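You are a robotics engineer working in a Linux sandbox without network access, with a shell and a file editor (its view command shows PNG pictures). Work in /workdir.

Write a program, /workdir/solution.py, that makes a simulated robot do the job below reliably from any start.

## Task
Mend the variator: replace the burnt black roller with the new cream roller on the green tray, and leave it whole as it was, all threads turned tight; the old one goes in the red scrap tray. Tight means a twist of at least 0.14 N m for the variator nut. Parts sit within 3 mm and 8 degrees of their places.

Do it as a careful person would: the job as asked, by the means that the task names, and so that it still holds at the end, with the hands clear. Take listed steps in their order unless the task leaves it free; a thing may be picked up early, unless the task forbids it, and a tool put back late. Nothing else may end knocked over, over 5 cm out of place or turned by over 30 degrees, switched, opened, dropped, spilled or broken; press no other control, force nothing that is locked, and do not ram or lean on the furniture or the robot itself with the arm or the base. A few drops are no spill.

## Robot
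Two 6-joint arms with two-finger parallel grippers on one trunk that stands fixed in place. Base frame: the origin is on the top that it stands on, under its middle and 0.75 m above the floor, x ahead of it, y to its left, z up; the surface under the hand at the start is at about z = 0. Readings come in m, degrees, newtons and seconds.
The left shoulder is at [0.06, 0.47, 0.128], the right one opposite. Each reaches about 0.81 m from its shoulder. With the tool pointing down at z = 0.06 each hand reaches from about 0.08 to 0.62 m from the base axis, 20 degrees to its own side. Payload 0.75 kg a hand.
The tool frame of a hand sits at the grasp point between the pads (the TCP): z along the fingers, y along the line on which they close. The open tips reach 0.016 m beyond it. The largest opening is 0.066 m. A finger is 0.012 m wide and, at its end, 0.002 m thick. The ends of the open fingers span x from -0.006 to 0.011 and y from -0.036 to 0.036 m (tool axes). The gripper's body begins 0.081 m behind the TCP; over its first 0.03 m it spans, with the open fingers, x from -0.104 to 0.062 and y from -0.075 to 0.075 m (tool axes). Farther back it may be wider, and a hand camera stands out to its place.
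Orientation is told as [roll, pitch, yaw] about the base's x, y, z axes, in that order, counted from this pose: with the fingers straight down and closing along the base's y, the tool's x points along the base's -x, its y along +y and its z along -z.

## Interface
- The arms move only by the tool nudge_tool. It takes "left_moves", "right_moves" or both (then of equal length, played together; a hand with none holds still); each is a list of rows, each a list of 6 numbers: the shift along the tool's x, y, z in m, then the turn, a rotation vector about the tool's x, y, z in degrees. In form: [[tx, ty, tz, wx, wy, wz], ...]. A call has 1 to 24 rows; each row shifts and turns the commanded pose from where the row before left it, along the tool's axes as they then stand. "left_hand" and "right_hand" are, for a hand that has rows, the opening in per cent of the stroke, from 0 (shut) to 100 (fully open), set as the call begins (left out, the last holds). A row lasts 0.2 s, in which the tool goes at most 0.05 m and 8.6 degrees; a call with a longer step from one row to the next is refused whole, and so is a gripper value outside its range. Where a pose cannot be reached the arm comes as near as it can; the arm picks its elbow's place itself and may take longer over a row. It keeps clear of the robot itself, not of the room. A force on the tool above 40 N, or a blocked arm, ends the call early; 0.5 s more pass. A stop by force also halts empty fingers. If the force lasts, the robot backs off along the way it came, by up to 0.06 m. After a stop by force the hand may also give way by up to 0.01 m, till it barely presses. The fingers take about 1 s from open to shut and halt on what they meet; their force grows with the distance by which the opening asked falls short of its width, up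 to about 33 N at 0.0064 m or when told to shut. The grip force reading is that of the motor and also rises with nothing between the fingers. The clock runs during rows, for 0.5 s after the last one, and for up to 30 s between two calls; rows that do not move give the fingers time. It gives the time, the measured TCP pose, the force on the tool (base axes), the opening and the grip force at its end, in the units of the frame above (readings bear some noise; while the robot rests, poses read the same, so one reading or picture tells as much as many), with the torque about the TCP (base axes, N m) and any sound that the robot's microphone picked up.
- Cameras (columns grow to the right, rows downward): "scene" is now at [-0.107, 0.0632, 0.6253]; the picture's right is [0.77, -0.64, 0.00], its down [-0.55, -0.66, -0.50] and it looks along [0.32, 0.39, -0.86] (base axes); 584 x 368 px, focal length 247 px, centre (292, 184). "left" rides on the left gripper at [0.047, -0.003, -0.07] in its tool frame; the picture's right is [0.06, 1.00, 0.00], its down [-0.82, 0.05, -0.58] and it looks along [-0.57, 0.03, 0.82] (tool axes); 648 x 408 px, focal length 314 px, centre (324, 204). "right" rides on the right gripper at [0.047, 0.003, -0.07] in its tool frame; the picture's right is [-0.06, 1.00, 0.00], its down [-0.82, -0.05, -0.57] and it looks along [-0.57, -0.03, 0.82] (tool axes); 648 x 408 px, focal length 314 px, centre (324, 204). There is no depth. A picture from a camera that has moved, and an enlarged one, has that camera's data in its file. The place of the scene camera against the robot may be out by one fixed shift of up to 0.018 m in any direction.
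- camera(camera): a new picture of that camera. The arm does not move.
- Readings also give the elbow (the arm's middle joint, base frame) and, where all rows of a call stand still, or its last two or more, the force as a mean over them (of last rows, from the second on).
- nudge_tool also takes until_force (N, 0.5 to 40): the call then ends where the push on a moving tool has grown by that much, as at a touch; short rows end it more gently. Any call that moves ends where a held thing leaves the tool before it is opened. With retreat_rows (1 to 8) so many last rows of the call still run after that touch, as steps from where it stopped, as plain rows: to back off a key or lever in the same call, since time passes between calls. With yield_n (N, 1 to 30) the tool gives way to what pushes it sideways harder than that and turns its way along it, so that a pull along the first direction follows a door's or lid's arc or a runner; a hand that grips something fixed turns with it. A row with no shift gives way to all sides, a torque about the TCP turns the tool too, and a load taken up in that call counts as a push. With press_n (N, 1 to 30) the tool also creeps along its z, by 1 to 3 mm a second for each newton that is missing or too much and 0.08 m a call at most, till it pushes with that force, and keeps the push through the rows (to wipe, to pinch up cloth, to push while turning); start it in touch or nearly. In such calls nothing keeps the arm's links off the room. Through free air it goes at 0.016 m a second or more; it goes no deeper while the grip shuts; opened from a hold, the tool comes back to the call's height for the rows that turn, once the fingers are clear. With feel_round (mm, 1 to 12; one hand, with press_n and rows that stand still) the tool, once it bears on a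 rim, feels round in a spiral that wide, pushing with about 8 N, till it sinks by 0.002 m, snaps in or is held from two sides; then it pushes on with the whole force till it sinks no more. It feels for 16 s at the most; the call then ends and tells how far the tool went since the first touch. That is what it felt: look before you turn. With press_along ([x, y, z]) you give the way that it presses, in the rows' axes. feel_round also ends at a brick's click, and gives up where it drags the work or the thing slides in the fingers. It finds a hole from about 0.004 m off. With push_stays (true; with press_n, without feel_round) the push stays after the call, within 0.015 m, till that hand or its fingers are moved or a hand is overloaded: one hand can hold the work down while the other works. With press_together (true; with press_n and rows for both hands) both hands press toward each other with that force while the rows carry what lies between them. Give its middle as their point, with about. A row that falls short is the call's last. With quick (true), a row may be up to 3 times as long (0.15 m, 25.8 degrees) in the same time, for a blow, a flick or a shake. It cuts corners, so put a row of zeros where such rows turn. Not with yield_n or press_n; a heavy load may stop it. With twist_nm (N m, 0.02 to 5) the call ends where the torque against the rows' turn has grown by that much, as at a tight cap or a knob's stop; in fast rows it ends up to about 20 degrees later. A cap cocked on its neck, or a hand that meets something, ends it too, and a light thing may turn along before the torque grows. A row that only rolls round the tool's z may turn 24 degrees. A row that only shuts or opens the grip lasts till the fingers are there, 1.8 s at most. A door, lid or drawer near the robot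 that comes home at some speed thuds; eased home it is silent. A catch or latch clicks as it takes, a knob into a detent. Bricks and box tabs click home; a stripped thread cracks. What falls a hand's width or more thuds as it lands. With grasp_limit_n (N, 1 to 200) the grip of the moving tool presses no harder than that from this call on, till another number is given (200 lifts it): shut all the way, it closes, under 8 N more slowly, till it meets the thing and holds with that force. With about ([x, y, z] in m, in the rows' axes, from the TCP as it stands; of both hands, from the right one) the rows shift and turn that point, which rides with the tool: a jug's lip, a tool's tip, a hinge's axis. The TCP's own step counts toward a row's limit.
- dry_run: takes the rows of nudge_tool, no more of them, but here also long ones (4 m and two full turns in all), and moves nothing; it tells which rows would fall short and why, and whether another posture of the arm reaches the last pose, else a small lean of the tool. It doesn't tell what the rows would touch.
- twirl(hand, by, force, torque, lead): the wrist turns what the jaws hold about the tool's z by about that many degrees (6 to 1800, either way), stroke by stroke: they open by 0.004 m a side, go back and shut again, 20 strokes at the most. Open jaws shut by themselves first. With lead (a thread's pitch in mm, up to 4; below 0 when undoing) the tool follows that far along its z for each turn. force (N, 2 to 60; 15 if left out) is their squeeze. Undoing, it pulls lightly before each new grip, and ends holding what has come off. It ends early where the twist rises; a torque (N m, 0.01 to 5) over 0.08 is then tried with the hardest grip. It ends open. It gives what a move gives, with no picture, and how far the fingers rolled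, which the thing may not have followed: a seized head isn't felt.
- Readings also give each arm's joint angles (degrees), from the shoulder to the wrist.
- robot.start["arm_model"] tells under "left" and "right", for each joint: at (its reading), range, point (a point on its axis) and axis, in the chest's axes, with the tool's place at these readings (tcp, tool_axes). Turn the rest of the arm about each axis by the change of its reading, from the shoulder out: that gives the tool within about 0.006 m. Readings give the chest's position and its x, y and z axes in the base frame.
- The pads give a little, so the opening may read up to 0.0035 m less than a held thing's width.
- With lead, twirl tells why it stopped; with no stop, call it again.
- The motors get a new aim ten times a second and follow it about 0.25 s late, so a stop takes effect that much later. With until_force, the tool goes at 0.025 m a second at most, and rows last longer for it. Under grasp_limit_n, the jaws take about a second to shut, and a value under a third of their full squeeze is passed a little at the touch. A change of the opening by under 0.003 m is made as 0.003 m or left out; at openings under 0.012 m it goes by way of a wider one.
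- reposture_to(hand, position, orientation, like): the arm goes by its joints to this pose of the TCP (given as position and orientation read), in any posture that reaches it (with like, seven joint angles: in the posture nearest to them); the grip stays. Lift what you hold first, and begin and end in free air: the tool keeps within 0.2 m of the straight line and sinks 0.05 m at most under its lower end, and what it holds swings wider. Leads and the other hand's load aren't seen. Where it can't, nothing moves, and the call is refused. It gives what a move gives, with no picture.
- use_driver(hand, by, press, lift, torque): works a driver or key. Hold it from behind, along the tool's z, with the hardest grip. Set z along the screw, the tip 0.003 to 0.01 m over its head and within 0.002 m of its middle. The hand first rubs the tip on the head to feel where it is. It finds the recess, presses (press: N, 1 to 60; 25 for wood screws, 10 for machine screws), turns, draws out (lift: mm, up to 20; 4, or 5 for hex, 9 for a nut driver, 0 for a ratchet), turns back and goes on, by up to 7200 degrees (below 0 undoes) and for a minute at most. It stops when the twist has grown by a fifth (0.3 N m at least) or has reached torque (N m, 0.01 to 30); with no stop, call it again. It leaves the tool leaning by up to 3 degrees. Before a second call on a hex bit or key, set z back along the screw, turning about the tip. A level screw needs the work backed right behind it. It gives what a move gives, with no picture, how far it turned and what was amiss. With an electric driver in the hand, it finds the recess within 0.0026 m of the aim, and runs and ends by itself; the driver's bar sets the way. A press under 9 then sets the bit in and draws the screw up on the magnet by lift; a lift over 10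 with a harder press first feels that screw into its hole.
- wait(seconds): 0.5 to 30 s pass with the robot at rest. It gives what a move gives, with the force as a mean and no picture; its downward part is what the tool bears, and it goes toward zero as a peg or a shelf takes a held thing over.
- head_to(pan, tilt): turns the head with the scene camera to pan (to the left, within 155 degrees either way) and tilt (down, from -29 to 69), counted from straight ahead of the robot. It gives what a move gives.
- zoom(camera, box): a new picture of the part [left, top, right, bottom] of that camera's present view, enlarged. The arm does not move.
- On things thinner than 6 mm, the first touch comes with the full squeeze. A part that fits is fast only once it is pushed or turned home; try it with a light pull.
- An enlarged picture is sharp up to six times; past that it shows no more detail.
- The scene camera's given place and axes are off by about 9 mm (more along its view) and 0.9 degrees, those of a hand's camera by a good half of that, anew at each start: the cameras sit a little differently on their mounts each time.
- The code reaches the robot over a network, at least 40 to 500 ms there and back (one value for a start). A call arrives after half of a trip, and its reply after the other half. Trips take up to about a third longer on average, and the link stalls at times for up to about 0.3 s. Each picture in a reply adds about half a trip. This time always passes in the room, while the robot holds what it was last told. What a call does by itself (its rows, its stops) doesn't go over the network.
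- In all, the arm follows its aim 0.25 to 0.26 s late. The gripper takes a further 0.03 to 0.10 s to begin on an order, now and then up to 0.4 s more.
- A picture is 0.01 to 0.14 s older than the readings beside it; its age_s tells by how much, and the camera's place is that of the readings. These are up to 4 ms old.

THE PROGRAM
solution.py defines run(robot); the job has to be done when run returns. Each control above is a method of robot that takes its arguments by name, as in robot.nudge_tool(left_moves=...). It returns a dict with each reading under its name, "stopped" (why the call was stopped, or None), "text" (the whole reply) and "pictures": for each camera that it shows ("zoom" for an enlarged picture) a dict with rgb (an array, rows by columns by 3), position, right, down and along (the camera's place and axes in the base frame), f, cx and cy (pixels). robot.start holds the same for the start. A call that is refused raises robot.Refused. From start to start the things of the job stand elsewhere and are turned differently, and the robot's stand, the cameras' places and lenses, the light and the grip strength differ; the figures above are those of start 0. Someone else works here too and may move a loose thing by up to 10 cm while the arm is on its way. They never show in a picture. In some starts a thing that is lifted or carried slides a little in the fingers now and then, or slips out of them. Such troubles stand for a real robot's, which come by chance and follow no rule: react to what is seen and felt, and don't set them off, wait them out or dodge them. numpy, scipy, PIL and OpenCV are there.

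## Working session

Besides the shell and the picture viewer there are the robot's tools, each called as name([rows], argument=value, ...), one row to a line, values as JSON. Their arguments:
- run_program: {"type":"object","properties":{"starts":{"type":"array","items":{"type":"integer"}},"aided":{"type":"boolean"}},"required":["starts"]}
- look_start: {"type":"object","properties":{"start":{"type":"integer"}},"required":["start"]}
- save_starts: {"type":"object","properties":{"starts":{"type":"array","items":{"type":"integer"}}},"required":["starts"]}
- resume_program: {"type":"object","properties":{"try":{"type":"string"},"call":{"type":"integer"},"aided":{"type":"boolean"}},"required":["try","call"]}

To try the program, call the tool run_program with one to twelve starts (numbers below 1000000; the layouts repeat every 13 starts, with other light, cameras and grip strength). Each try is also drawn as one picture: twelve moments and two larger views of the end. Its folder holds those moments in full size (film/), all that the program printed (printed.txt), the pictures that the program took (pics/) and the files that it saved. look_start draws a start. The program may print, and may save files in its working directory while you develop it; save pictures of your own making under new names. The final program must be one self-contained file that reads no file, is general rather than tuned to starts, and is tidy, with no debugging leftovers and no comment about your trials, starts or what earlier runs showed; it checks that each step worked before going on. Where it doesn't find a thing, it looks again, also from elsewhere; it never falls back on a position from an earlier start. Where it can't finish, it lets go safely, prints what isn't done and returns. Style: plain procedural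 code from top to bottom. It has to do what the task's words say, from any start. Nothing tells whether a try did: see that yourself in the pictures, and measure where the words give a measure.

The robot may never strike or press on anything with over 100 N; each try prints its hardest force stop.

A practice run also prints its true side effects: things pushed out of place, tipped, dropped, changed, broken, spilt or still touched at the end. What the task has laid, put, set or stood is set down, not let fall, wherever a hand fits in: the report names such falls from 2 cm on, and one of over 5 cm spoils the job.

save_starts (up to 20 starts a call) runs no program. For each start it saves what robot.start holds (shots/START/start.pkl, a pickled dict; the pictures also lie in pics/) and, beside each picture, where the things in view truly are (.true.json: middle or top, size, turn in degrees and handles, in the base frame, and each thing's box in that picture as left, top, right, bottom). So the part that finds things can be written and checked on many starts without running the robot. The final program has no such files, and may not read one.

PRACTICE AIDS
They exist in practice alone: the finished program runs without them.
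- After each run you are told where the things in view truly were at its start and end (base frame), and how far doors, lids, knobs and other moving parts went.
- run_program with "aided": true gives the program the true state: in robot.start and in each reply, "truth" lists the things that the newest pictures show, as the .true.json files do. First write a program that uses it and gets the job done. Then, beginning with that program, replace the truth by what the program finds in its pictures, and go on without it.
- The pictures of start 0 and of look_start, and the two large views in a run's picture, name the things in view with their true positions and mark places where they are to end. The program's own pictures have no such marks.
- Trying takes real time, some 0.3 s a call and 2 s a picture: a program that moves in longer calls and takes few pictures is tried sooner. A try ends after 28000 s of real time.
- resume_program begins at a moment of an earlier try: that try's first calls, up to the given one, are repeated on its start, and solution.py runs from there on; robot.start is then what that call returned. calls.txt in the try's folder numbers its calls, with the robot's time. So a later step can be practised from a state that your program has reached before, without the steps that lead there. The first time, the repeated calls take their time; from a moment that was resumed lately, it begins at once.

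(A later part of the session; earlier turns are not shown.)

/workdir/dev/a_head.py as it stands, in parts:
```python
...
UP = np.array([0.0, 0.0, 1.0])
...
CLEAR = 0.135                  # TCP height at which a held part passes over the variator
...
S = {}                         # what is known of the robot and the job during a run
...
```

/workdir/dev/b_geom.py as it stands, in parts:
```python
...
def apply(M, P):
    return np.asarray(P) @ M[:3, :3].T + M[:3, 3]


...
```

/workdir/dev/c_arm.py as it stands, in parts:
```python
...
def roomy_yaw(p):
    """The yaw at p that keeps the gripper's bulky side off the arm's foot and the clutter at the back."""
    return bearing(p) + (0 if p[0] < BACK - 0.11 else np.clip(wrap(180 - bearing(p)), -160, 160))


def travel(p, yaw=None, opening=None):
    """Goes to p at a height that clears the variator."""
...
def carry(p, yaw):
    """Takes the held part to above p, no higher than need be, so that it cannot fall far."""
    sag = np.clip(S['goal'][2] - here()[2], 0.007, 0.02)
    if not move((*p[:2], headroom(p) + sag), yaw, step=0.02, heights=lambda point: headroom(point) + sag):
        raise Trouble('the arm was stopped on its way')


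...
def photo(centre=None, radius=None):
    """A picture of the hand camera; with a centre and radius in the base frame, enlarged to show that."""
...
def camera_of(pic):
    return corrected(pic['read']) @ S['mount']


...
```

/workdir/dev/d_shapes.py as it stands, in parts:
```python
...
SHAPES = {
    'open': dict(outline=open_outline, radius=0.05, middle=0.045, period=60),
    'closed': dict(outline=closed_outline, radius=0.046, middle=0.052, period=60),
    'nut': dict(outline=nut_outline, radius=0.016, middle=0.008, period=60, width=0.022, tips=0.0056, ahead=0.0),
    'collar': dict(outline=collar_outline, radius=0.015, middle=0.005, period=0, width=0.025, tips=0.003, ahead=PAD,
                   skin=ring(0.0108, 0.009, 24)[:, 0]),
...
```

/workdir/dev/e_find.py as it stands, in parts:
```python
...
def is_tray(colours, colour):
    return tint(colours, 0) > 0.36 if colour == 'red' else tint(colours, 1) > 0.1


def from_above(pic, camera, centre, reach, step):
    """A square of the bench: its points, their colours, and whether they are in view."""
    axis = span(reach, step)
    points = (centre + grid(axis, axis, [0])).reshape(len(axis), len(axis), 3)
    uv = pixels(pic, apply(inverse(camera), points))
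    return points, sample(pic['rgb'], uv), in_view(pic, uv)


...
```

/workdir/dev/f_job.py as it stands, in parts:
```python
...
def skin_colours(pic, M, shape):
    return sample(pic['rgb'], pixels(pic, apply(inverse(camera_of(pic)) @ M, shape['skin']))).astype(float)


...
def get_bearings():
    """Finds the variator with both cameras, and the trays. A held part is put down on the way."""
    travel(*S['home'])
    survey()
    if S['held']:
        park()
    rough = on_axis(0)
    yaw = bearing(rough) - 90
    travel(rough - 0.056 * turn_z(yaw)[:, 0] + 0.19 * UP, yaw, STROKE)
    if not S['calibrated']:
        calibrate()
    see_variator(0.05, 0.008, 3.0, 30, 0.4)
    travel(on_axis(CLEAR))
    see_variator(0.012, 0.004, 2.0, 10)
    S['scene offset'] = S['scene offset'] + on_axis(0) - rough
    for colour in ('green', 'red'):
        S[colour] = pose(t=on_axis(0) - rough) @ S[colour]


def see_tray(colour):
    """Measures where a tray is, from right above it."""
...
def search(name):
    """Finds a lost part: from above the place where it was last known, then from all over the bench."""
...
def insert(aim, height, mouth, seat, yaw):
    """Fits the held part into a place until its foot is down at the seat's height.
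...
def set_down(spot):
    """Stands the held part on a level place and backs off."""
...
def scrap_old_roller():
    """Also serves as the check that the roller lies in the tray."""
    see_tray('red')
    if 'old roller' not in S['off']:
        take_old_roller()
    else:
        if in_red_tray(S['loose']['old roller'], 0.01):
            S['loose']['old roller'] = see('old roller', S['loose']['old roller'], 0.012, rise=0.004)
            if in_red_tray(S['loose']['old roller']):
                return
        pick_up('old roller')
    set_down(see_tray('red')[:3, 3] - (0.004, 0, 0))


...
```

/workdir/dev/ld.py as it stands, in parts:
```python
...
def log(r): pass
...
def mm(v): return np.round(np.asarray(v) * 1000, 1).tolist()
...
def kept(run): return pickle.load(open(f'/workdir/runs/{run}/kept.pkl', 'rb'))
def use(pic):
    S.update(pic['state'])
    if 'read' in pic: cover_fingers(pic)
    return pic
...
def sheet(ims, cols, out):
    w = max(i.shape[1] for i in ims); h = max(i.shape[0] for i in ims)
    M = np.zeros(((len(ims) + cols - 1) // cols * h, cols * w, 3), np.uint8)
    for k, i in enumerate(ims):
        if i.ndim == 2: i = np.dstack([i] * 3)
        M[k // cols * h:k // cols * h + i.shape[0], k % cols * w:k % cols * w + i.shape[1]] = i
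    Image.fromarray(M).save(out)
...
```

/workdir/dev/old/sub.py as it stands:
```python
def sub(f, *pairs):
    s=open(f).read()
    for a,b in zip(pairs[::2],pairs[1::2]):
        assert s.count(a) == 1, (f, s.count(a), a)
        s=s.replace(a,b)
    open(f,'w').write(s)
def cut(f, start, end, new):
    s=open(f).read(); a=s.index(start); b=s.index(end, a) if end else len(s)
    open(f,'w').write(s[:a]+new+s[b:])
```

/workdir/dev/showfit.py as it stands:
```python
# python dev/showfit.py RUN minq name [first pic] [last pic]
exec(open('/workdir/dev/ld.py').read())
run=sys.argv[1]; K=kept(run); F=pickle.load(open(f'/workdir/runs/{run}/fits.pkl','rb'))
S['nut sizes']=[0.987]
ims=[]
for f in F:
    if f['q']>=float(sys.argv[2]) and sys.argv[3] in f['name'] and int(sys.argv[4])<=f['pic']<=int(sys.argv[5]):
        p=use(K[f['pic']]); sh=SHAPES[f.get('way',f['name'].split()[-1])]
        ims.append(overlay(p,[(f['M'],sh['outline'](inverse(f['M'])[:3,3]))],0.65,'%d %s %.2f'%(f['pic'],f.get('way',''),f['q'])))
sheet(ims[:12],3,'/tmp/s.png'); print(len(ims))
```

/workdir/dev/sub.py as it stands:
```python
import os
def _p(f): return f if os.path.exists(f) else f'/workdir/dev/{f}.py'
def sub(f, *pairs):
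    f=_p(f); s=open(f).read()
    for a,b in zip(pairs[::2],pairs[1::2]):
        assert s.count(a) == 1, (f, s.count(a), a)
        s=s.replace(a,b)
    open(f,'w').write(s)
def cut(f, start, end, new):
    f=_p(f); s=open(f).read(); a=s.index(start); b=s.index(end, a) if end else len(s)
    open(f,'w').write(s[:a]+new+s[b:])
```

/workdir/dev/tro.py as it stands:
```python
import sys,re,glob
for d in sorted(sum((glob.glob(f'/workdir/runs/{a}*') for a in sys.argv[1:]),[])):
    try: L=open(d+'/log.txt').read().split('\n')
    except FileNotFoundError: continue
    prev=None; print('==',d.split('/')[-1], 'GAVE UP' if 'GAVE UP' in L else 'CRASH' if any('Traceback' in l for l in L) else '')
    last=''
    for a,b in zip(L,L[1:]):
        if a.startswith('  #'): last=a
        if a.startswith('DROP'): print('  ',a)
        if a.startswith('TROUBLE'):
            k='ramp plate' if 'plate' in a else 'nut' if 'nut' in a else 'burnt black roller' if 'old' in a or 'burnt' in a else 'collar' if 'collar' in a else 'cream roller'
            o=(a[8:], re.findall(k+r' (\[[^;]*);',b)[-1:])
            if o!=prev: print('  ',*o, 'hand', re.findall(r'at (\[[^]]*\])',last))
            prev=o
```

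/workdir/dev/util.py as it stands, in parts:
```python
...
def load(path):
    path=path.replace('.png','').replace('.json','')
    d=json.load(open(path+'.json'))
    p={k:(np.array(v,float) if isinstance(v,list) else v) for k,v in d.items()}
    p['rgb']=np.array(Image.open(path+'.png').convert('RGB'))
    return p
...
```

```bash
cd /workdir; python dev/tro.py 041 | cut -c1-170
```

```text
== 041_start63 
   take off the collar the collar slipped out of the fingers ['[203.0, 303.0, 69.0] -108.0 0'] hand ['[200.1, 302.8, 109.3]']
   DROP collar [230.1, 179.8, 2.9] axis [201.6, 301.9, 0.0]
   take off the ramp plate the plate slipped out of the fingers ['[261.0, 415.0, 7.0] -87.0 0'] hand ['[267.2, 417.5, 91.6]']
   DROP old roller [163.4, 296.4, 55.2] axis [200.1, 305.3, 0.0]
   put the burnt roller in the scrap tray the old roller slipped out of the fingers ['[168.0, 291.0, 44.0] -155.0 40'] hand ['[167.5, 297.1, 87.8]']
   put the burnt roller in the scrap tray the old roller is not where it was ['[347.0, 158.0, 12.0] 97.0 0'] hand ['[348.1, 159.5, 50.4]']
   put on the ramp plate the plate is not where it was ['[299.0, 416.0, 7.0] -87.0 0'] hand ['[259.2, 414.8, 74.9]']
== 041_start64 GAVE UP
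   DROP new roller [192.3, 247.5, 72.5] axis [198.7, 306.8, 0.0]
   fit the new roller the new roller slipped out of the fingers ['[16.0, 54.0, 10.0] -119.0 91'] hand ['[193.6, 273.9, 102.3]']
   fit the new roller the arm was stopped on its way ['[16.0, 54.0, 10.0] -118.0 91'] hand ['[26.5, 90.7, 152.0]']
   fit the new roller the fingers did not close on the new roller ['[16.0, 54.0, 10.0] -118.0 91'] hand ['[191.7, 254.4, 58.1]']
   fit the new roller the new roller is nowhere to be seen ['[16.0, 54.0, 10.0] -118.0 91'] hand ['[223.7, 605.0, 146.0]']
== 041_start65 
   DROP collar [260.4, 400.4, 1.5] axis [316.6, 288.3, 0.0]
   DROP plate [106.0, 276.2, 5.5] axis [316.6, 288.4, 0.0]
   DROP old roller [291.5, 262.9, 49.2] axis [316.8, 287.8, 0.0]
   put the burnt roller in the scrap tray the old roller slipped out of the fingers ['[291.0, 256.0, 44.0] -130.0 35'] hand ['[294.2, 264.9, 84.4]']
   put the burnt roller in the scrap tray the old roller is not where it was ['[320.0, 139.0, 12.0] 89.0 0'] hand ['[322.5, 142.7, 53.2]']
   DROP collar [291.0, 332.7, 75.4] axis [316.7, 288.9, 0.0]
   put on the collar the collar slipped out of the fingers ['[295.0, 322.0, 57.0] -63.0 0'] hand ['[313.6, 292.7, 131.3]']
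   DROP collar [278.3, 409.3, 21.1] axis [316.7, 288.9, 0.0]
   put on the collar the collar slipped out of the fingers ['[277.0, 408.0, 5.0] -19.0 0'] hand ['[282.7, 409.8, 30.5]']
== 041_start66 GAVE UP
   DROP nut [207.2, 304.9, 60.4] axis [304.5, 312.4, 0.0]
   take off the nut the nut slipped out of the fingers ['[206.0, 301.0, 7.0] 16.0 0'] hand ['[179.5, 300.9, 66.5]']
   DROP plate [300.5, 315.6, 91.7] axis [304.9, 313.1, 0.0]
   take off the ramp plate the plate slipped out of the fingers ['[305.0, 310.0, 57.0] -87.0 0'] hand ['[274.4, 444.4, 99.8]']
   DROP plate [302.1, 313.6, 77.9] axis [304.9, 313.1, 0.0]
   take off the ramp plate the plate slipped out of the fingers ['[305.0, 310.0, 57.0] -88.0 0'] hand ['[305.8, 311.2, 114.6]']
   DROP plate [302.4, 314.1, 91.5] axis [304.9, 313.1, 0.0]
   take off the ramp plate the plate slipped out of the fingers ['[305.0, 310.0, 57.0] -94.0 0'] hand ['[278.3, 445.5, 99.5]']
   DROP old roller [344.1, 184.2, 37.0] axis [303.7, 315.2, 0.0]
   put the burnt roller in the scrap tray the old roller slipped out of the fingers ['[344.0, 179.0, 14.0] 22.0 90'] hand ['[353.0, 162.0, 65.0]']
   put the burnt roller in the scrap tray the old roller is nowhere to be seen ['[344.0, 179.0, 14.0] 22.0 90'] hand ['[278.1, 446.8, 145.3]']
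== 041_start67 
   DROP collar [289.1, 319.8, 91.3] axis [293.1, 283.5, 0.0]
   take off the collar the collar slipped out of the fingers ['[287.0, 316.0, 57.0] -85.0 0'] hand ['[288.4, 409.8, 67.1]']
   DROP old roller [261.2, 265.0, 36.4] axis [293.4, 283.5, 0.0]
   put the burnt roller in the scrap tray the old roller slipped out of the fingers ['[259.0, 261.0, 40.0] -148.0 90'] hand ['[262.1, 270.1, 86.7]']
   DROP new roller [263.2, 264.4, 43.8] axis [293.5, 283.6, 0.0]
   fit the new roller the new roller slipped out of the fingers ['[259.0, 261.0, 40.0] -147.0 90'] hand ['[267.0, 268.5, 68.2]']
   DROP new roller [262.0, 265.3, 45.6] axis [293.5, 283.8, 0.0]
   fit the new roller the new roller slipped out of the fingers ['[259.0, 261.0, 40.0] 31.0 90'] hand ['[265.1, 268.3, 69.6]']
   DROP new roller [262.4, 266.0, 39.7] axis [293.4, 283.7, 0.0]
   fit the new roller the new roller slipped out of the fingers ['[259.0, 262.0, 40.0] -145.0 90'] hand ['[266.3, 269.1, 66.2]']
   DROP new roller [260.1, 266.3, 55.1] axis [293.0, 284.1, 0.0]
   fit the new roller the new roller slipped out of the fingers ['[266.0, 243.0, 40.0] -152.0 90'] hand ['[265.4, 268.3, 75.9]']
   DROP plate [292.4, 284.7, 99.3] axis [292.6, 284.7, 0.0]
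   put on the ramp plate the plate slipped out of the fingers ['[289.0, 280.0, 57.0] -90.0 0'] hand ['[294.3, 283.0, 106.5]']
== 041_start68 GAVE UP
   DROP nut [104.7, 240.3, 72.3] axis [157.3, 279.1, 0.0]
   take off the nut the nut slipped out of the fingers ['[43.0, 201.0, 7.0] 8.0 0'] hand ['[61.6, 206.9, 63.6]']
   DROP new roller [164.3, 193.5, 70.4] axis [159.3, 279.8, 0.0]
   fit the new roller the new roller slipped out of the fingers ['[178.0, 129.0, 12.0] -69.0 0'] hand ['[125.0, 271.1, 99.4]']
   DROP new roller [134.5, 128.7, 42.0] axis [159.3, 279.8, 0.0]
   fit the new roller the new roller slipped out of the fingers ['[262.0, 17.0, 10.0] 155.0 90'] hand ['[41.1, 141.4, 62.5]']
   DROP new roller [122.9, 269.8, 66.6] axis [158.1, 279.4, 0.0]
   fit the new roller the new roller slipped out of the fingers ['[125.0, 263.0, 40.0] 19.0 90'] hand ['[125.2, 271.2, 83.4]']
   DROP plate [206.9, 336.5, 102.6] axis [157.5, 279.7, 0.0]
   put on the ramp plate the plate slipped out of the fingers ['[229.0, 354.0, 28.0] -80.0 24'] hand ['[156.5, 281.9, 132.4]']
   put on the ramp plate the plate is nowhere to be seen ['[248.0, 378.0, 7.0] -135.0 0'] hand ['[49.3, 128.3, 169.9]']
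   put on the ramp plate the plate is not made out between the fingers ['[240.0, 387.0, 30.0] 58.0 1'] hand ['[235.1, 387.1, 44.5]']
   put on the ramp plate the plate is not where it was ['[247.0, 384.0, 7.0] -168.0 0'] hand ['[245.3, 382.0, 38.3]']
   DROP plate [242.7, 386.5, 62.7] axis [157.7, 279.5, 0.0]
   put on the ramp plate the plate slipped out of the fingers ['[241.0, 386.0, 7.0] -15.0 0'] hand ['[246.3, 384.6, 89.8]']
   put on the ramp plate the plate is not where it was ['[241.0, 386.0, 7.0] -15.0 0'] hand ['[239.6, 384.0, 38.2]']
== 041_start69 
   DROP collar [270.0, 460.1, 5.5] axis [251.7, 336.0, 0.0]
   take off the collar the collar slipped out of the fingers ['[271.0, 465.0, 5.0] -3.0 0'] hand ['[273.4, 458.0, 21.3]']
   DROP old roller [345.3, 180.5, 34.9] axis [251.8, 334.9, 0.0]
   put the burnt roller in the scrap tray the old roller slipped out of the fingers ['[343.0, 179.0, 14.0] 0.0 90'] hand ['[341.5, 178.4, 62.8]']
   DROP new roller [240.3, 271.9, 70.2] axis [251.8, 334.9, 0.0]
   fit the new roller the new roller slipped out of the fingers ['[219.0, 217.0, 8.0] -49.0 0'] hand ['[246.0, 300.1, 98.3]']
== 041_start70 
   DROP new roller [215.2, 124.0, 38.1] axis [219.7, 306.1, 0.0]
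   fit the new roller the new roller slipped out of the fingers ['[219.0, 128.0, 14.0] 23.0 90'] hand ['[206.5, 274.4, 102.3]']
   fit the new roller the new roller is not where it was ['[219.0, 128.0, 14.0] 23.0 90'] hand ['[206.7, 278.1, 76.2]']
   DROP new roller [213.4, 130.7, 21.3] axis [219.7, 306.1, 0.0]
   fit the new roller the new roller slipped out of the fingers ['[217.0, 133.0, 14.0] -157.0 90'] hand ['[206.9, 272.3, 100.0]']
   DROP new roller [210.6, 138.2, 21.8] axis [219.7, 306.1, 0.0]
   fit the new roller the new roller slipped out of the fingers ['[214.0, 135.0, 14.0] 16.0 90'] hand ['[205.0, 272.5, 100.1]']
== 041_start71 
   DROP collar [272.8, 321.3, 90.5] axis [263.6, 288.7, 0.0]
   take off the collar the collar slipped out of the fingers ['[273.0, 327.0, 57.0] -67.0 0'] hand ['[298.6, 410.4, 67.5]']
   DROP collar [269.4, 324.8, 59.1] axis [263.6, 288.7, 0.0]
   take off the collar the collar slipped out of the fingers ['[270.0, 329.0, 57.0] -68.0 0'] hand ['[269.5, 320.3, 95.2]']
   DROP collar [299.9, 409.8, 8.1] axis [263.6, 288.7, 0.0]
   take off the collar the collar slipped out of the fingers ['[301.0, 418.0, 5.0] 17.0 0'] hand ['[303.5, 405.9, 23.8]']
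   DROP old roller [264.3, 232.9, 67.6] axis [262.3, 288.9, 0.0]
   put the burnt roller in the scrap tray the old roller slipped out of the fingers ['[250.0, 253.0, 40.0] -55.0 90'] hand ['[347.7, 141.6, 62.6]']
   DROP old roller [275.5, 219.0, 65.7] axis [262.3, 288.9, 0.0]
   put the burnt roller in the scrap tray the old roller slipped out of the fingers ['[264.0, 101.0, 14.0] -80.0 91'] hand ['[348.3, 140.6, 63.7]']
   DROP new roller [235.0, 264.8, 49.7] axis [262.1, 289.3, 0.0]
   fit the new roller the new roller slipped out of the fingers ['[237.0, 269.0, 44.0] 133.0 136'] hand ['[237.5, 267.7, 72.3]']
   DROP new roller [45.2, 265.6, 40.9] axis [262.1, 289.3, 0.0]
   fit the new roller the new roller slipped out of the fingers ['[73.0, 274.0, 8.0] -169.0 180'] hand ['[42.1, 262.2, 67.2]']
   DROP new roller [55.6, 259.6, 41.2] axis [262.1, 289.3, 0.0]
   fit the new roller the new roller slipped out of the fingers ['[-2.0, 190.0, 8.0] -159.0 180'] hand ['[39.5, 260.8, 63.3]']
== 041_start72 
   put the burnt roller in the scrap tray something is in the way of the old roller ['[383.0, 150.0, 27.0] 1.0 91'] hand ['[378.9, 142.7, 44.2]']
   put the burnt roller in the scrap tray the old roller is not where it was ['[238.0, 493.0, 10.0] -39.0 90'] hand ['[286.8, 471.2, 75.4]']
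   DROP old roller [359.9, 148.9, 32.3] axis [302.2, 345.0, 0.0]
   put the burnt roller in the scrap tray the old roller slipped out of the fingers ['[362.0, 155.0, 14.0] 1.0 90'] hand ['[373.5, 146.7, 60.9]']
   DROP plate [300.4, 345.3, 91.2] axis [301.8, 345.2, 0.0]
   put on the ramp plate the plate slipped out of the fingers ['[300.0, 346.0, 57.0] -85.0 0'] hand ['[304.0, 343.8, 106.7]']
   DROP nut [208.2, 265.5, 18.6] axis [302.0, 345.0, 0.0]
   screw on the nut the nut slipped out of the fingers ['[208.0, 271.0, 7.0] -23.0 0'] hand ['[208.5, 264.4, 45.0]']
```

```bash
cd /workdir; grep -v "CANDID\|TRUTH" runs/041_start72/log.txt | sed -n '/MARK put the burnt/,/TROUBLE.*not where/p' | cut -c1-190 | grep -v "^  #.* F .*w 0.0[23]" | head -90;  grep TRAY runs/041_start72/log.txt
```

```text
MARK put the burnt roller in the scrap tray 162
  AFRESH
  #166 t=254.7 at [377.3, 153.6, 132.0] slack [2.6, -3.5, 7.0] yaw -180.0/-0.1 lean 1.0 F [-3.0, 2.7, -1.1] Tz -0.02 w 0.0449 0.0
  PIC 24 #167
  TRAY red 0.76 [361.9, 144.1, 4.0]
  #168 t=257.2 at [378.1, 152.9, 132.1] slack [1.8, -2.8, 6.9] yaw -75.0/-0.1 lean 1.1 F [-2.8, 3.9, -1.0] Tz 0.0 w 0.0449 0.1
  #169 t=259.4 at [301.8, 343.4, 130.8] slack [-0.1, 0.9, 4.2] yaw -27.5/-0.4 lean 1.2 F [3.6, -1.5, 0.4] Tz 0.0 w 0.066 0.0
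  #170 t=260.4 at [300.9, 343.9, 130.3] slack [0.8, 0.4, 4.7] yaw -27.5/-0.4 lean 1.2 F [2.7, -2.0, 0.9] Tz 0.0 w 0.066 0.1
  PIC 25 #171
  FIT open [301.6, 346.0, 0.3] off [-0.1, 1.7, 0.3] yaw -25.4 lean 0.3 q 0.83
  PIC 26 #172
SHADES [654 669 712 749 240 731]
  PIC 27 #174
  FIT open [300.8, 343.8, -0.1] off [-0.8, -1.6, -0.1] yaw -25.4 lean 0.3 q 0.83
  PIC 28 #176
  FIT open [301.2, 342.4, -0.5] off [-0.4, -1.7, -0.5] yaw -26.0 lean 0.3 q 0.82
  #181 t=273.8 at [274.3, 324.7, 57.2] slack [0.5, -0.7, 1.5] yaw 34.6/-0.2 lean 0.4 F [-0.9, -0.8, 1.5] Tz 0.01 w 0.0139 33.2
  #182 t=276.0 at [271.6, 327.1, 84.7] slack [3.2, -3.1, 8.5] yaw 34.6/-0.1 lean 1.6 F [0.0, -1.2, -2.6] Tz -0.03 w 0.0139 32.9
  PIC 29 #183
  FIT old roller [268.8, 325.2, 57.1] off [0.3, -0.1, -0.4] yaw -145.3 lean 0.7 q 0.75
IN HAND old roller [3.5, -0.2, 27.2] -> [3.2, -0.2, 27.7] lean 1.0
  #185 t=283.9 at [360.9, 148.1, 62.7] slack [1.0, -4.0, 5.8] yaw -180.0/0.4 lean 0.9 F [-3.0, 2.8, -0.4] Tz -0.02 w 0.0139 33.0
  PIC 30 #186
  TRAY red 0.44 [383.9, 144.1, 4.0]
  #187 t=285.4 at [377.8, 147.8, 60.3] slack [2.1, -3.7, 6.7] yaw -180.0/0.2 lean 0.8 F [-2.7, 2.4, 0.2] Tz -0.02 w 0.0139 32.8
  #188 t=286.4 at [377.8, 146.3, 54.8] slack [-1.1, -2.5, 1.9] yaw -180.0/0.1 lean 0.4 F [0.1, -1.2, 1.5] Tz -0.03 w 0.0139 32.9
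  #189 t=287.9 at [377.7, 144.2, 45.6] slack [-1.7, -2.0, 1.1] yaw -180.0/0.4 lean 0.3 F [-0.4, 0.9, 3.4] Tz 0.05 w 0.0139 32.8
  #190 t=289.2 at [378.9, 142.7, 44.2] slack [-3.6, -0.8, -3.0] yaw -180.0/0.8 lean 0.3 F [-0.6, 0.9, 9.0] Tz 0.09 w 0.0139 33.2
TROUBLE put the burnt roller in the scrap tray something is in the way of the old roller
  PIC 31 #191
  PIC 32 #192
MARK put the burnt roller in the scrap tray!0 192
  #193 t=295.0 at [375.5, 144.5, 121.2] slack [-0.2, -2.6, 19.8] yaw -180.0/0.0 lean 2.7 F [1.1, -0.5, -3.4] Tz -0.02 w 0.0139 32.9
  #194 t=297.1 at [374.7, 142.6, 123.5] slack [0.6, -0.7, 17.5] yaw -72.2/-0.5 lean 2.3 F [1.8, -2.8, -1.4] Tz 0.0 w 0.0139 32.8
  #195 t=300.4 at [403.5, 444.7, 281.2] slack [-1.9, 1.1, 11.4] yaw -0.1/-0.4 lean 1.7 F [-0.2, 0.7, -2.2] Tz -0.01 w 0.0139 33.1
  PIC 33 #196
  TRAY green 0.74 [240.0, 98.0, 4.0]
  TRAY red 0.62 [394.0, 172.0, 4.0]
  STAND 0.15 [316.0, 367.0, 0.0]
  #197 t=305.4 at [291.7, 468.3, 68.0] slack [-1.7, 1.7, 3.4] yaw 0.0/-0.3 lean 0.9 F [2.8, -1.5, -0.7] Tz 0.06 w 0.0139 32.9
  #198 t=306.4 at [293.6, 469.0, 53.8] slack [-0.4, 1.2, -1.1] yaw 0.0/-0.3 lean 0.3 F [0.6, 0.0, 1.4] Tz 0.06 w 0.0139 33.5
  #199 t=307.9 at [293.6, 470.1, 41.1] slack [-0.7, 1.0, 0.1] yaw 0.0/-0.3 lean 0.3 F [0.4, 0.3, 1.1] Tz 0.04 w 0.0139 33.0
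  #200 t=309.1 at [293.5, 469.9, 36.8] slack [-0.9, 1.3, -0.8] yaw 0.0/-0.4 lean 0.3 F [-0.1, -0.9, 2.6] Tz 0.06 w 0.0139 32.9
  #201 t=310.0 at [293.3, 470.5, 33.6] slack [-1.0, 0.9, -0.7] yaw 0.0/-0.3 lean 0.3 F [0.2, -0.6, 1.8] Tz 0.07 w 0.0139 32.9
  #202 t=311.1 at [293.3, 470.5, 31.1] slack [-1.0, 0.7, -0.2] yaw 0.0/-0.4 lean 0.3 F [1.4, 0.4, 2.4] Tz 0.01 w 0.0139 33.2
  #203 t=312.1 at [293.2, 470.4, 29.8] slack [-0.9, 0.8, -0.4] yaw 0.0/-0.4 lean 0.3 F [0.1, 0.9, 1.8] Tz 0.03 w 0.0139 33.1
  #204 t=313.1 at [293.0, 470.3, 28.3] slack [-0.7, 0.9, -0.4] yaw 0.0/-0.4 lean 0.3 F [1.0, 0.4, 1.3] Tz 0.03 w 0.0139 32.4
  #205 t=314.2 at [292.9, 470.4, 27.2] slack [-0.6, 0.8, -0.8] yaw 0.0/-0.0 lean 0.3 F [1.2, -1.1, 5.1] Tz 0.06 w 0.0139 32.8
  PIC 34 #208
  FIT old roller [288.4, 471.9, -0.3] off [-1.2, 1.8, -0.3] yaw -179.2 lean 0.2 q 0.85
  #211 t=323.4 at [326.5, 395.8, 185.8] slack [1.1, -1.0, 4.2] yaw -117.3/0.3 lean 0.9 F [-3.0, 2.2, -1.0] Tz -0.01 w 0.066 0.1
  PIC 35 #212
  FIT open [303.6, 349.3, 0.0] off [1.8, 4.2, 0.0] yaw -24.8 lean 0.7 q 0.88
  #213 t=325.7 at [303.4, 348.1, 135.6] slack [-1.1, -0.8, -0.6] yaw -128.5/0.2 lean 0.3 F [0.4, -0.2, 1.5] Tz 0.02 w 0.066 0.1
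  PIC 36 #214
  FIT open [302.2, 344.5, -0.6] off [-0.1, -2.8, -0.6] yaw -25.4 lean 0.2 q 0.87
  AFRESH
  #216 t=329.9 at [378.6, 153.5, 131.1] slack [1.6, -3.5, 7.9] yaw -180.0/0.2 lean 0.9 F [-3.0, 3.9, -2.2] Tz -0.04 w 0.0449 0.0
  PIC 37 #217
  TRAY red 0.76 [362.2, 144.0, 4.0]
  #218 t=332.3 at [378.5, 152.4, 132.1] slack [1.7, -2.4, 6.9] yaw -74.6/-0.3 lean 1.1 F [-3.1, 1.8, -0.1] Tz 0.01 w 0.0449 0.1
  PIC 38 #221
  FIT old roller [298.4, 471.7, 3.8] off [10.0, -0.2, 4.1] yaw 179.6 lean 0.0 q 0.23
TROUBLE put the burnt roller in the scrap tray the old roller is not where it was
MARK put the burnt roller in the scrap tray!1 223
  #227 t=347.1 at [286.6, 473.3, 172.4] slack [1.8, -1.5, 7.6] yaw -89.5/0.1 lean 1.4 F [0.2, 0.1, -2.3] Tz 0.02 w 0.066 0.1
  PIC 41 #228
  PIC 42 #229
  FIT old roller [297.3, 396.9, 44.1] off [0.7, -4.4, 11.1] yaw 95.4 lean 0.2 q 0.62
  PIC 43 #230
  FIT old roller [237.9, 497.2, -0.2] off [-0.7, -0.1, -0.2] yaw 141.7 lean 0.0 q 0.82
  PIC 44 #231
  FIT old roller [333.6, 337.8, 31.3] off [3.0, -5.5, -1.7] yaw 154.7 lean 0.5 q 0.59
  PIC 45 #232
  FIT old roller [277.8, 341.0, 36.9] off [1.2, -2.3, 3.9] yaw 0.0 lean 1.0 q 0.24
  PIC 46 #233
  FIT old roller [237.9, 497.5, -0.4] off [-0.7, 0.2, -0.4] yaw 0.0 lean 2.6 q 0.23
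  PIC 47 #234
  FIT old roller [314.7, 396.5, 39.9] off [-3.9, -2.8, 6.9] yaw -0.0 lean 1.3 q 0.26
  PIC 48 #235
  FIT old roller [298.8, 402.4, 34.3] off [0.2, 1.1, 1.3] yaw 76.6 lean 3.9 q 0.28
  PIC 49 #236
  FIT old roller [277.0, 377.3, 25.7] off [0.4, -4.0, -7.3] yaw 51.6 lean 5.0 q 0.31
  PIC 50 #237
  FIT old roller [256.2, 348.6, 32.8] off [-0.4, 1.3, -0.2] yaw 148.8 lean 5.6 q 0.30
  PIC 51 #238
  FIT old roller [256.5, 345.8, 30.1] off [-0.1, -3.5, -2.9] yaw -99.5 lean 2.1 q 0.35
  PIC 52 #239
  FIT old roller [345.7, 360.9, 40.7] off [-2.9, 1.6, 7.7] yaw 55.4 lean 4.6 q 0.29
  PIC 53 #240
  TRAY green 0.74 [240.0, 98.0, 4.0]
  TRAY red 0.61 [394.0, 172.0, 4.0]
  TRAY red 0.76 [361.9, 144.1, 4.0]
  TRAY red 0.44 [383.9, 144.1, 4.0]
  TRAY green 0.74 [240.0, 98.0, 4.0]
  TRAY red 0.62 [394.0, 172.0, 4.0]
  TRAY red 0.76 [362.2, 144.0, 4.0]
  TRAY red 0.72 [360.2, 144.0, 4.0]
  TRAY red 0.43 [380.2, 144.0, 4.0]
  TRAY red 0.70 [362.2, 144.0, 4.0]
  TRAY green 0.74 [224.2, 74.0, 4.0]
  TRAY red 0.67 [360.2, 144.0, 4.0]
```

```bash
cd /workdir; cat > dev/t19.py <<'E'
exec(open('/workdir/dev/ld.py').read())
import glob,re
ims=[]
for d in sorted(glob.glob('/workdir/runs/03[58]*')+glob.glob('/workdir/runs/041*')):
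    run=d.split('/')[-1]; L=open(d+'/log.txt').read().split('\n')
    T=[(int(a.split()[1]),b) for a,b in zip(L,L[1:]) if a.startswith('  PIC') and 'TRAY red' in b]
    K=kept(run); last=None
    for n,b in T:
        p=K[n]
        if 'read' not in p: continue
        use(p); pos=np.array(json.loads(re.search(r'\[.*\]',b).group()))/1000 if '[' in b else None
        if p['read'][2,3]>0.1: last=pos; continue
        out=[]
        for sh in ((0,0),(0.02,0),(-0.02,0),(0,0.02),(0.035,0),(-0.035,0)):
            _,c,seen=from_above(p,camera_of(p),last+(*sh,0),0.034,0.002)
            out.append('%.2f'%is_tray(c,'red')[seen].mean())
        print(run,b.split()[2],mm(pos-last)[:2],*out,'seen %.2f'%seen.mean()); 
        if len(ims)<6: ims.append(cv2.resize(p['rgb'],None,fx=0.6,fy=0.6))
        break
sheet(ims,3,'/tmp/s.png')
E
python dev/t19.py
```

```text
035_start45 0.47 [2.0, 0.0] 0.89 0.97 0.76 0.79 1.00 0.52 seen 0.53
035_start46 0.46 [18.0, 2.0] 0.89 0.97 0.76 0.75 1.00 0.52 seen 0.50
035_start47 0.45 [6.0, -4.0] 0.87 0.95 0.75 0.73 1.00 0.50 seen 0.48
035_start48 0.40 [6.0, -2.0] 0.84 0.94 0.70 0.71 1.00 0.45 seen 0.50
035_start49 0.42 [6.0, 2.0] 0.86 0.94 0.72 0.75 1.00 0.45 seen 0.47
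035_start50 0.46 [2.0, 0.0] 0.88 0.96 0.76 0.75 1.00 0.52 seen 0.51
035_start51 0.48 [10.0, 2.0] 0.87 0.97 0.66 0.79 1.00 0.39 seen 0.57
035_start52 0.46 [6.0, 0.0] 0.86 0.97 0.67 0.74 1.00 0.41 seen 0.61
038_start53 0.47 [6.0, -2.0] 0.87 0.96 0.73 0.74 1.00 0.48 seen 0.49
038_start54 0.47 [4.0, -2.0] 0.87 0.96 0.75 0.73 1.00 0.52 seen 0.52
038_start55 0.45 [4.0, 0.0] 0.88 0.96 0.75 0.77 1.00 0.52 seen 0.52
038_start60 0.41 [4.0, -2.0] 0.84 0.94 0.73 0.74 1.00 0.47 seen 0.47
038_start61 0.42 [4.0, 0.0] 0.85 0.94 0.71 0.70 1.00 0.45 seen 0.50
038_start62 0.40 [6.0, 2.0] 0.84 0.94 0.71 0.75 1.00 0.44 seen 0.50
041_start63 0.52 [10.0, 0.0] 0.96 0.98 0.82 0.84 1.00 0.58 seen 0.58
041_start64 0.48 [4.0, 0.0] 0.89 0.98 0.75 0.80 1.00 0.52 seen 0.54
041_start65 0.58 [8.0, 0.0] 0.98 0.98 0.87 0.84 0.99 0.65 seen 0.60
041_start67 0.43 [4.0, -2.0] 0.85 0.94 0.73 0.71 1.00 0.46 seen 0.49
041_start68 0.46 [6.0, 2.0] 0.87 0.95 0.77 0.77 0.99 0.51 seen 0.45
041_start69 0.45 [2.0, -2.0] 0.87 0.96 0.72 0.78 1.00 0.48 seen 0.55
041_start70 0.41 [6.0, 4.0] 0.85 0.94 0.70 0.77 1.00 0.45 seen 0.49
041_start71 0.43 [2.0, -2.0] 0.86 0.95 0.71 0.74 1.00 0.45 seen 0.52
041_start72 0.44 [22.0, 0.0] 0.86 0.94 0.76 0.72 1.00 0.51 seen 0.46
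```

View /tmp/s.png

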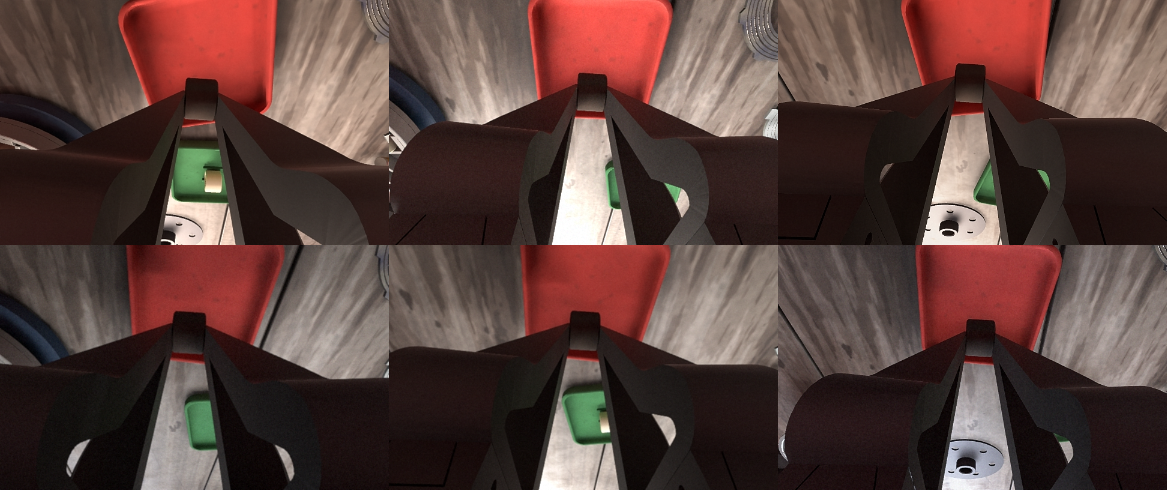

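```bash
cd /workdir; python - <<'E'
import sys; sys.path.insert(0,'dev')
from sub import *
sub('f_job','''        if S['held']:
            carry(p, roomy_yaw(p))
        else:
            travel(p + CLEAR * UP, roomy_yaw(p), 0.045)
''','''        travel(p + CLEAR * UP, roomy_yaw(p), None if S['held'] else 0.045)
''','''    set_down(see_tray('red')[:3, 3] - (0.004, 0, 0))
''','''    p = S['red'][:3, 3]
    carry(p, roomy_yaw(p))
    pic = photo()
    _, colours, seen = from_above(pic, camera_of(pic), p, 0.034, 0.002)
    if is_tray(colours, 'red')[seen].mean() < 0.78:
        p = see_tray('red')[:3, 3]
    set_down(p)
''')
E
grep -v "CANDID\|PIC" runs/041_start66/log.txt | sed -n '/TROUBLE put the burnt/,$p' | cut -c1-170 | grep -v "q 0.[0-3]" | head -50; grep -A30 -m1 "TROUBLE put the burnt" runs/041_start66/log.txt | grep "PIC\|CAND"
```

```text
TROUBLE put the burnt roller in the scrap tray the old roller slipped out of the fingers
   TRUTH pulley [305.0, 310.0, 45.0] -86.0 0; cream roller [307.0, 275.0, 40.0] -86.0 90; cream roller [337.0, 295.0, 40.0] -26.0 90; cream roller [334.0, 330.0, 40.0] 34
MARK put the burnt roller in the scrap tray!0 310
  #311 t=533.9 at [353.5, 161.8, 65.3] slack [2.0, -3.7, 4.4] yaw -180.0/-0.0 lean 1.1 F [-1.2, 2.2, 0.8] Tz 0.04 w 0.0082 0.1
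  #312 t=537.9 at [353.0, 161.3, 125.6] slack [2.5, -3.2, 15.4] yaw -180.0/-0.0 lean 2.2 F [1.4, -1.1, -2.5] Tz 0.0 w 0.0082 0.1
  #313 t=540.2 at [353.8, 162.8, 163.7] slack [1.6, -0.4, 16.3] yaw -136.2/-0.2 lean 2.2 F [0.7, -0.5, -2.4] Tz -0.01 w 0.066 0.0
  FIT old roller [344.6, 181.3, 3.8] off [0.8, 0.5, 3.8] yaw 24.0 lean 0.3 q 0.86
  FIT old roller [269.8, 280.8, 30.5] off [0.0, -2.0, -2.5] yaw 125.8 lean 1.0 q 0.45
MATCH old roller roller [269.7, 280.7, 30.5] yaw 126 margin -0.10
MATCH old roller roller steep [345.9, 184.9, 6.1] yaw 12 margin -0.20
MATCH old roller roller on end [350.8, 187.2, 3.2] yaw 0 margin -0.21
  #327 t=561.6 at [354.1, 163.9, 169.6] slack [1.3, -1.5, 10.4] yaw 13.8/-0.3 lean 1.8 F [0.9, -0.7, -0.3] Tz 0.02 w 0.066 0.0
  #328 t=563.4 at [353.7, 163.9, 170.0] slack [1.7, -1.5, 10.0] yaw 43.8/-0.2 lean 1.9 F [1.2, -1.5, -0.5] Tz 0.01 w 0.066 0.2
  FIT old roller [344.3, 182.7, 4.1] off [0.6, -1.2, 4.1] yaw 24.2 lean 0.4 q 0.82
  FIT old roller [305.7, 259.7, 37.9] off [0.0, -2.2, 4.9] yaw 96.5 lean 1.1 q 0.50
  FIT old roller [322.1, 270.0, 29.9] off [2.4, 2.1, -3.1] yaw 110.9 lean 1.0 q 0.43
MATCH old roller roller steep [341.7, 181.0, 11.7] yaw 38 margin -0.13
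MATCH old roller roller aslant [275.5, 283.1, 31.9] yaw -178 margin -0.21
MATCH old roller roller on end [343.7, 186.8, -1.3] yaw -0 margin -0.32
  #342 t=583.8 at [354.4, 164.2, 171.6] slack [1.0, -1.8, 8.4] yaw -106.2/0.8 lean 1.5 F [-1.3, 1.9, -0.8] Tz -0.01 w 0.066 0.1
  #343 t=585.9 at [347.5, 133.3, 175.2] slack [2.5, -3.3, 4.8] yaw -139.5/0.5 lean 1.2 F [-4.4, 3.1, -1.4] Tz 0.01 w 0.066 0.1
MATCH old roller roller aslant [429.2, -1.4, -2.1] yaw 174 margin -0.14
MATCH old roller roller steep [343.5, 184.1, -3.6] yaw 26 margin -0.16
MATCH old roller roller aslant [346.3, 185.7, -7.7] yaw 26 margin -0.20
  #357 t=606.5 at [348.9, 131.1, 175.5] slack [1.1, -1.1, 4.5] yaw 10.5/-0.3 lean 0.9 F [-0.4, 0.6, 0.9] Tz 0.01 w 0.066 0.1
  #358 t=609.0 at [346.4, 249.2, 170.8] slack [3.6, 0.8, 9.2] yaw 52.8/0.1 lean 1.7 F [3.9, -2.5, 0.8] Tz -0.01 w 0.066 0.0
  FIT old roller [308.0, 264.1, 36.2] off [-0.4, 2.9, 3.2] yaw 97.0 lean 0.2 q 0.56
  FIT old roller [278.1, 284.2, 37.7] off [1.7, -3.0, 4.7] yaw 126.4 lean 0.6 q 0.53
  FIT old roller [296.2, 372.8, 0.1] off [3.8, -0.4, 0.1] yaw 6.1 lean 0.6 q 0.40
MATCH old roller roller steep [278.2, 290.4, 31.7] yaw 96 margin -0.48
MATCH old roller roller steep [228.3, 295.6, -5.4] yaw -89 margin -0.48
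MATCH old roller roller steep [246.1, 350.7, -5.8] yaw 17 margin -0.48
  #372 t=629.9 at [346.7, 252.2, 172.4] slack [3.3, -2.2, 7.6] yaw -97.2/0.5 lean 1.5 F [-2.7, 0.9, -1.9] Tz -0.02 w 0.066 0.0
  #373 t=632.3 at [248.4, 135.2, 175.8] slack [1.6, -5.2, 4.2] yaw -150.8/0.3 lean 1.0 F [-1.6, 3.5, -2.5] Tz 0.0 w 0.066 0.1
  FIT old roller [210.6, 105.0, 4.9] off [2.2, 1.8, 4.9] yaw 156.2 lean 0.8 q 0.84
  FIT old roller [211.2, 106.9, 4.1] off [2.8, 3.7, 4.1] yaw 74.6 lean 7.5 q 0.41
MATCH old roller roller aslant [174.5, 90.0, 2.9] yaw 87 margin -0.24
MATCH old roller roller steep [172.9, 92.0, -0.0] yaw 93 margin -0.27
MATCH old roller roller steep [210.9, 106.1, 7.4] yaw -149 margin -0.48
  #387 t=654.2 at [247.7, 132.7, 175.1] slack [2.3, -2.7, 4.9] yaw -0.8/-0.2 lean 1.2 F [-1.9, 1.8, -0.3] Tz 0.03 w 0.066 0.1
  #388 t=656.5 at [250.9, 249.9, 179.1] slack [-0.9, 0.1, 0.9] yaw 40.8/-0.1 lean 1.1 F [1.9, -3.3, 0.4] Tz -0.01 w 0.066 0.0
  FIT old roller [268.7, 290.1, 32.4] off [-0.2, 0.2, -0.6] yaw 36.8 lean 1.6 q 0.66
  FIT old roller [310.4, 369.2, 5.4] off [-0.5, -4.7, 5.4] yaw 96.8 lean 3.0 q 0.58
  FIT old roller [347.5, 187.0, 3.6] off [0.6, 1.1, 3.6] yaw 23.0 lean 1.9 q 0.77
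  FIT old roller [309.9, 367.3, 7.3] off [-3.0, -6.6, 7.3] yaw -86.3 lean 12.1 q 0.71
MATCH old roller roller steep [310.2, 368.9, 4.0] yaw -62 margin -0.48
MATCH old roller roller steep [272.7, 292.6, 36.7] yaw -156 margin -0.48
MATCH old roller roller steep [354.6, 186.1, -9.3] yaw -149 margin -0.48
  #402 t=677.6 at [248.5, 251.4, 176.9] slack [1.5, -1.4, 3.1] yaw -109.2/0.4 lean 1.1 F [2.1, -2.2, 0.9] Tz 0.02 w 0.066 0.0
  #403 t=679.8 at [343.2, 370.4, 175.7] slack [6.8, -0.4, 4.3] yaw -109.0/0.3 lean 1.2 F [-2.6, 1.0, -0.9] Tz 0.02 w 0.066 0.1
  PIC 98 #309
  PIC 99 #310
  PIC 100 #314
  CANDIDATE roller [343.8, 180.8, 0.0] 24 0.49
  PIC 101 #315
  CANDIDATE roller [325.8, 180.8, 0.0] 108 0.39
  PIC 102 #316
  CANDIDATE roller [269.8, 282.8, 33.0] 108 0.39
  PIC 103 #317
  CANDIDATE roller on end [349.8, 186.8, 0.0] 0 0.29
  PIC 104 #318
  CANDIDATE roller on end [231.8, 98.8, 0.0] 0 0.27
  PIC 105 #319
  CANDIDATE roller on end [331.8, 120.8, 0.0] 0 0.26
  PIC 106 #320
  CANDIDATE roller steep [257.8, 190.8, 0.0] 298 0.34
  PIC 107 #321
  CANDIDATE roller steep [343.8, 182.8, 0.0] 12 0.33
```

```bash
cd /workdir; cat > dev/t20.py <<'E'
exec(open('/workdir/dev/ld.py').read())
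exec(open('/workdir/dev/f_job.py').read())
def parts(*a): pass
import glob
for d in sorted(glob.glob('/workdir/runs/038*')+glob.glob('/workdir/runs/041*')):
    run=d.split('/')[-1]
    K=kept(run); F=pickle.load(open(d+'/fits.pkl','rb')); marks=pickle.load(open(d+'/marks.pkl','rb'))
    hs=[m[1]['cream'] for m in marks.values() if 'cream' in m[1]]
    if not hs: continue
    out={'burnt':[], 'cream':[]}
    for f in F:
        if 'roller' in f['name'] and f['q']>0.55:
            p=use(K[f['pic']])
            if p['read'][2,3]<0.14: continue
            W=camera_of(p)@f['M']; c=apply(W,0.01*UP)
            near=[t for t in p['truth'] if 'roller' in t['name'] and np.linalg.norm(np.array(t['centre'])-c)<0.011]
            if near:
                sh=skin_colours(p,W,SHAPES[f['way']]).sum(1)/hs[0]
                out[near[0]['name'].split()[0]].append(np.percentile(sh,50 if 'burnt' in near[0]['name'] else 60))
    print(run,'%d'%hs[0],*['%s n=%d %s'%(k,len(v),np.round(np.percentile(v,[0,10,50,90,100]),2)) for k,v in out.items() if v])
E
python dev/t20.py; python dev/showfit.py 041_start66 0.8 roller 100 130
```

```text
038_start53 617 cream n=2 [1.16 1.17 1.17 1.17 1.18]
038_start54 651 burnt n=2 [0.29 0.29 0.31 0.32 0.33] cream n=5 [0.98 0.99 1.05 1.12 1.15]
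038_start55 744 cream n=8 [0.9  0.94 1.02 1.02 1.02]
038_start56 686 burnt n=2 [0.33 0.33 0.33 0.34 0.34] cream n=1 [1.1 1.1 1.1 1.1 1.1]
038_start58 598 burnt n=1 [0.32 0.32 0.32 0.32 0.32]
038_start59 699 burnt n=3 [0.36 0.36 0.36 0.39 0.39]
038_start60 695 burnt n=2 [0.26 0.26 0.26 0.27 0.27] cream n=2 [0.87 0.87 0.9  0.92 0.93]
038_start61 694 cream n=2 [0.92 0.93 0.97 1.   1.01]
038_start62 628 cream n=4 [0.96 0.98 1.03 1.04 1.05]
041_start63 657 burnt n=5 [0.24 0.24 0.25 0.31 0.33]
041_start64 672
041_start65 605 burnt n=5 [0.3  0.3  0.32 0.37 0.38] cream n=1 [1.26 1.26 1.26 1.26 1.26]
041_start66 698 burnt n=23 [0.45 0.46 0.49 0.51 0.53] cream n=12 [1.09 1.09 1.09 1.09 1.09]
041_start67 617 burnt n=2 [0.33 0.34 0.34 0.35 0.35] cream n=8 [1.02 1.02 1.06 1.12 1.13]
041_start68 582 cream n=4 [0.86 0.94 1.15 1.18 1.18]
041_start69 579 burnt n=2 [0.32 0.32 0.33 0.33 0.33] cream n=5 [1.2  1.22 1.26 1.3  1.31]
041_start70 653 cream n=6 [1.16 1.16 1.16 1.17 1.17]
041_start71 628 cream n=7 [1.09 1.1  1.13 1.18 1.18]
041_start72 690 burnt n=3 [0.28 0.28 0.29 0.33 0.34] cream n=1 [1.04 1.04 1.04 1.04 1.04]
2
```

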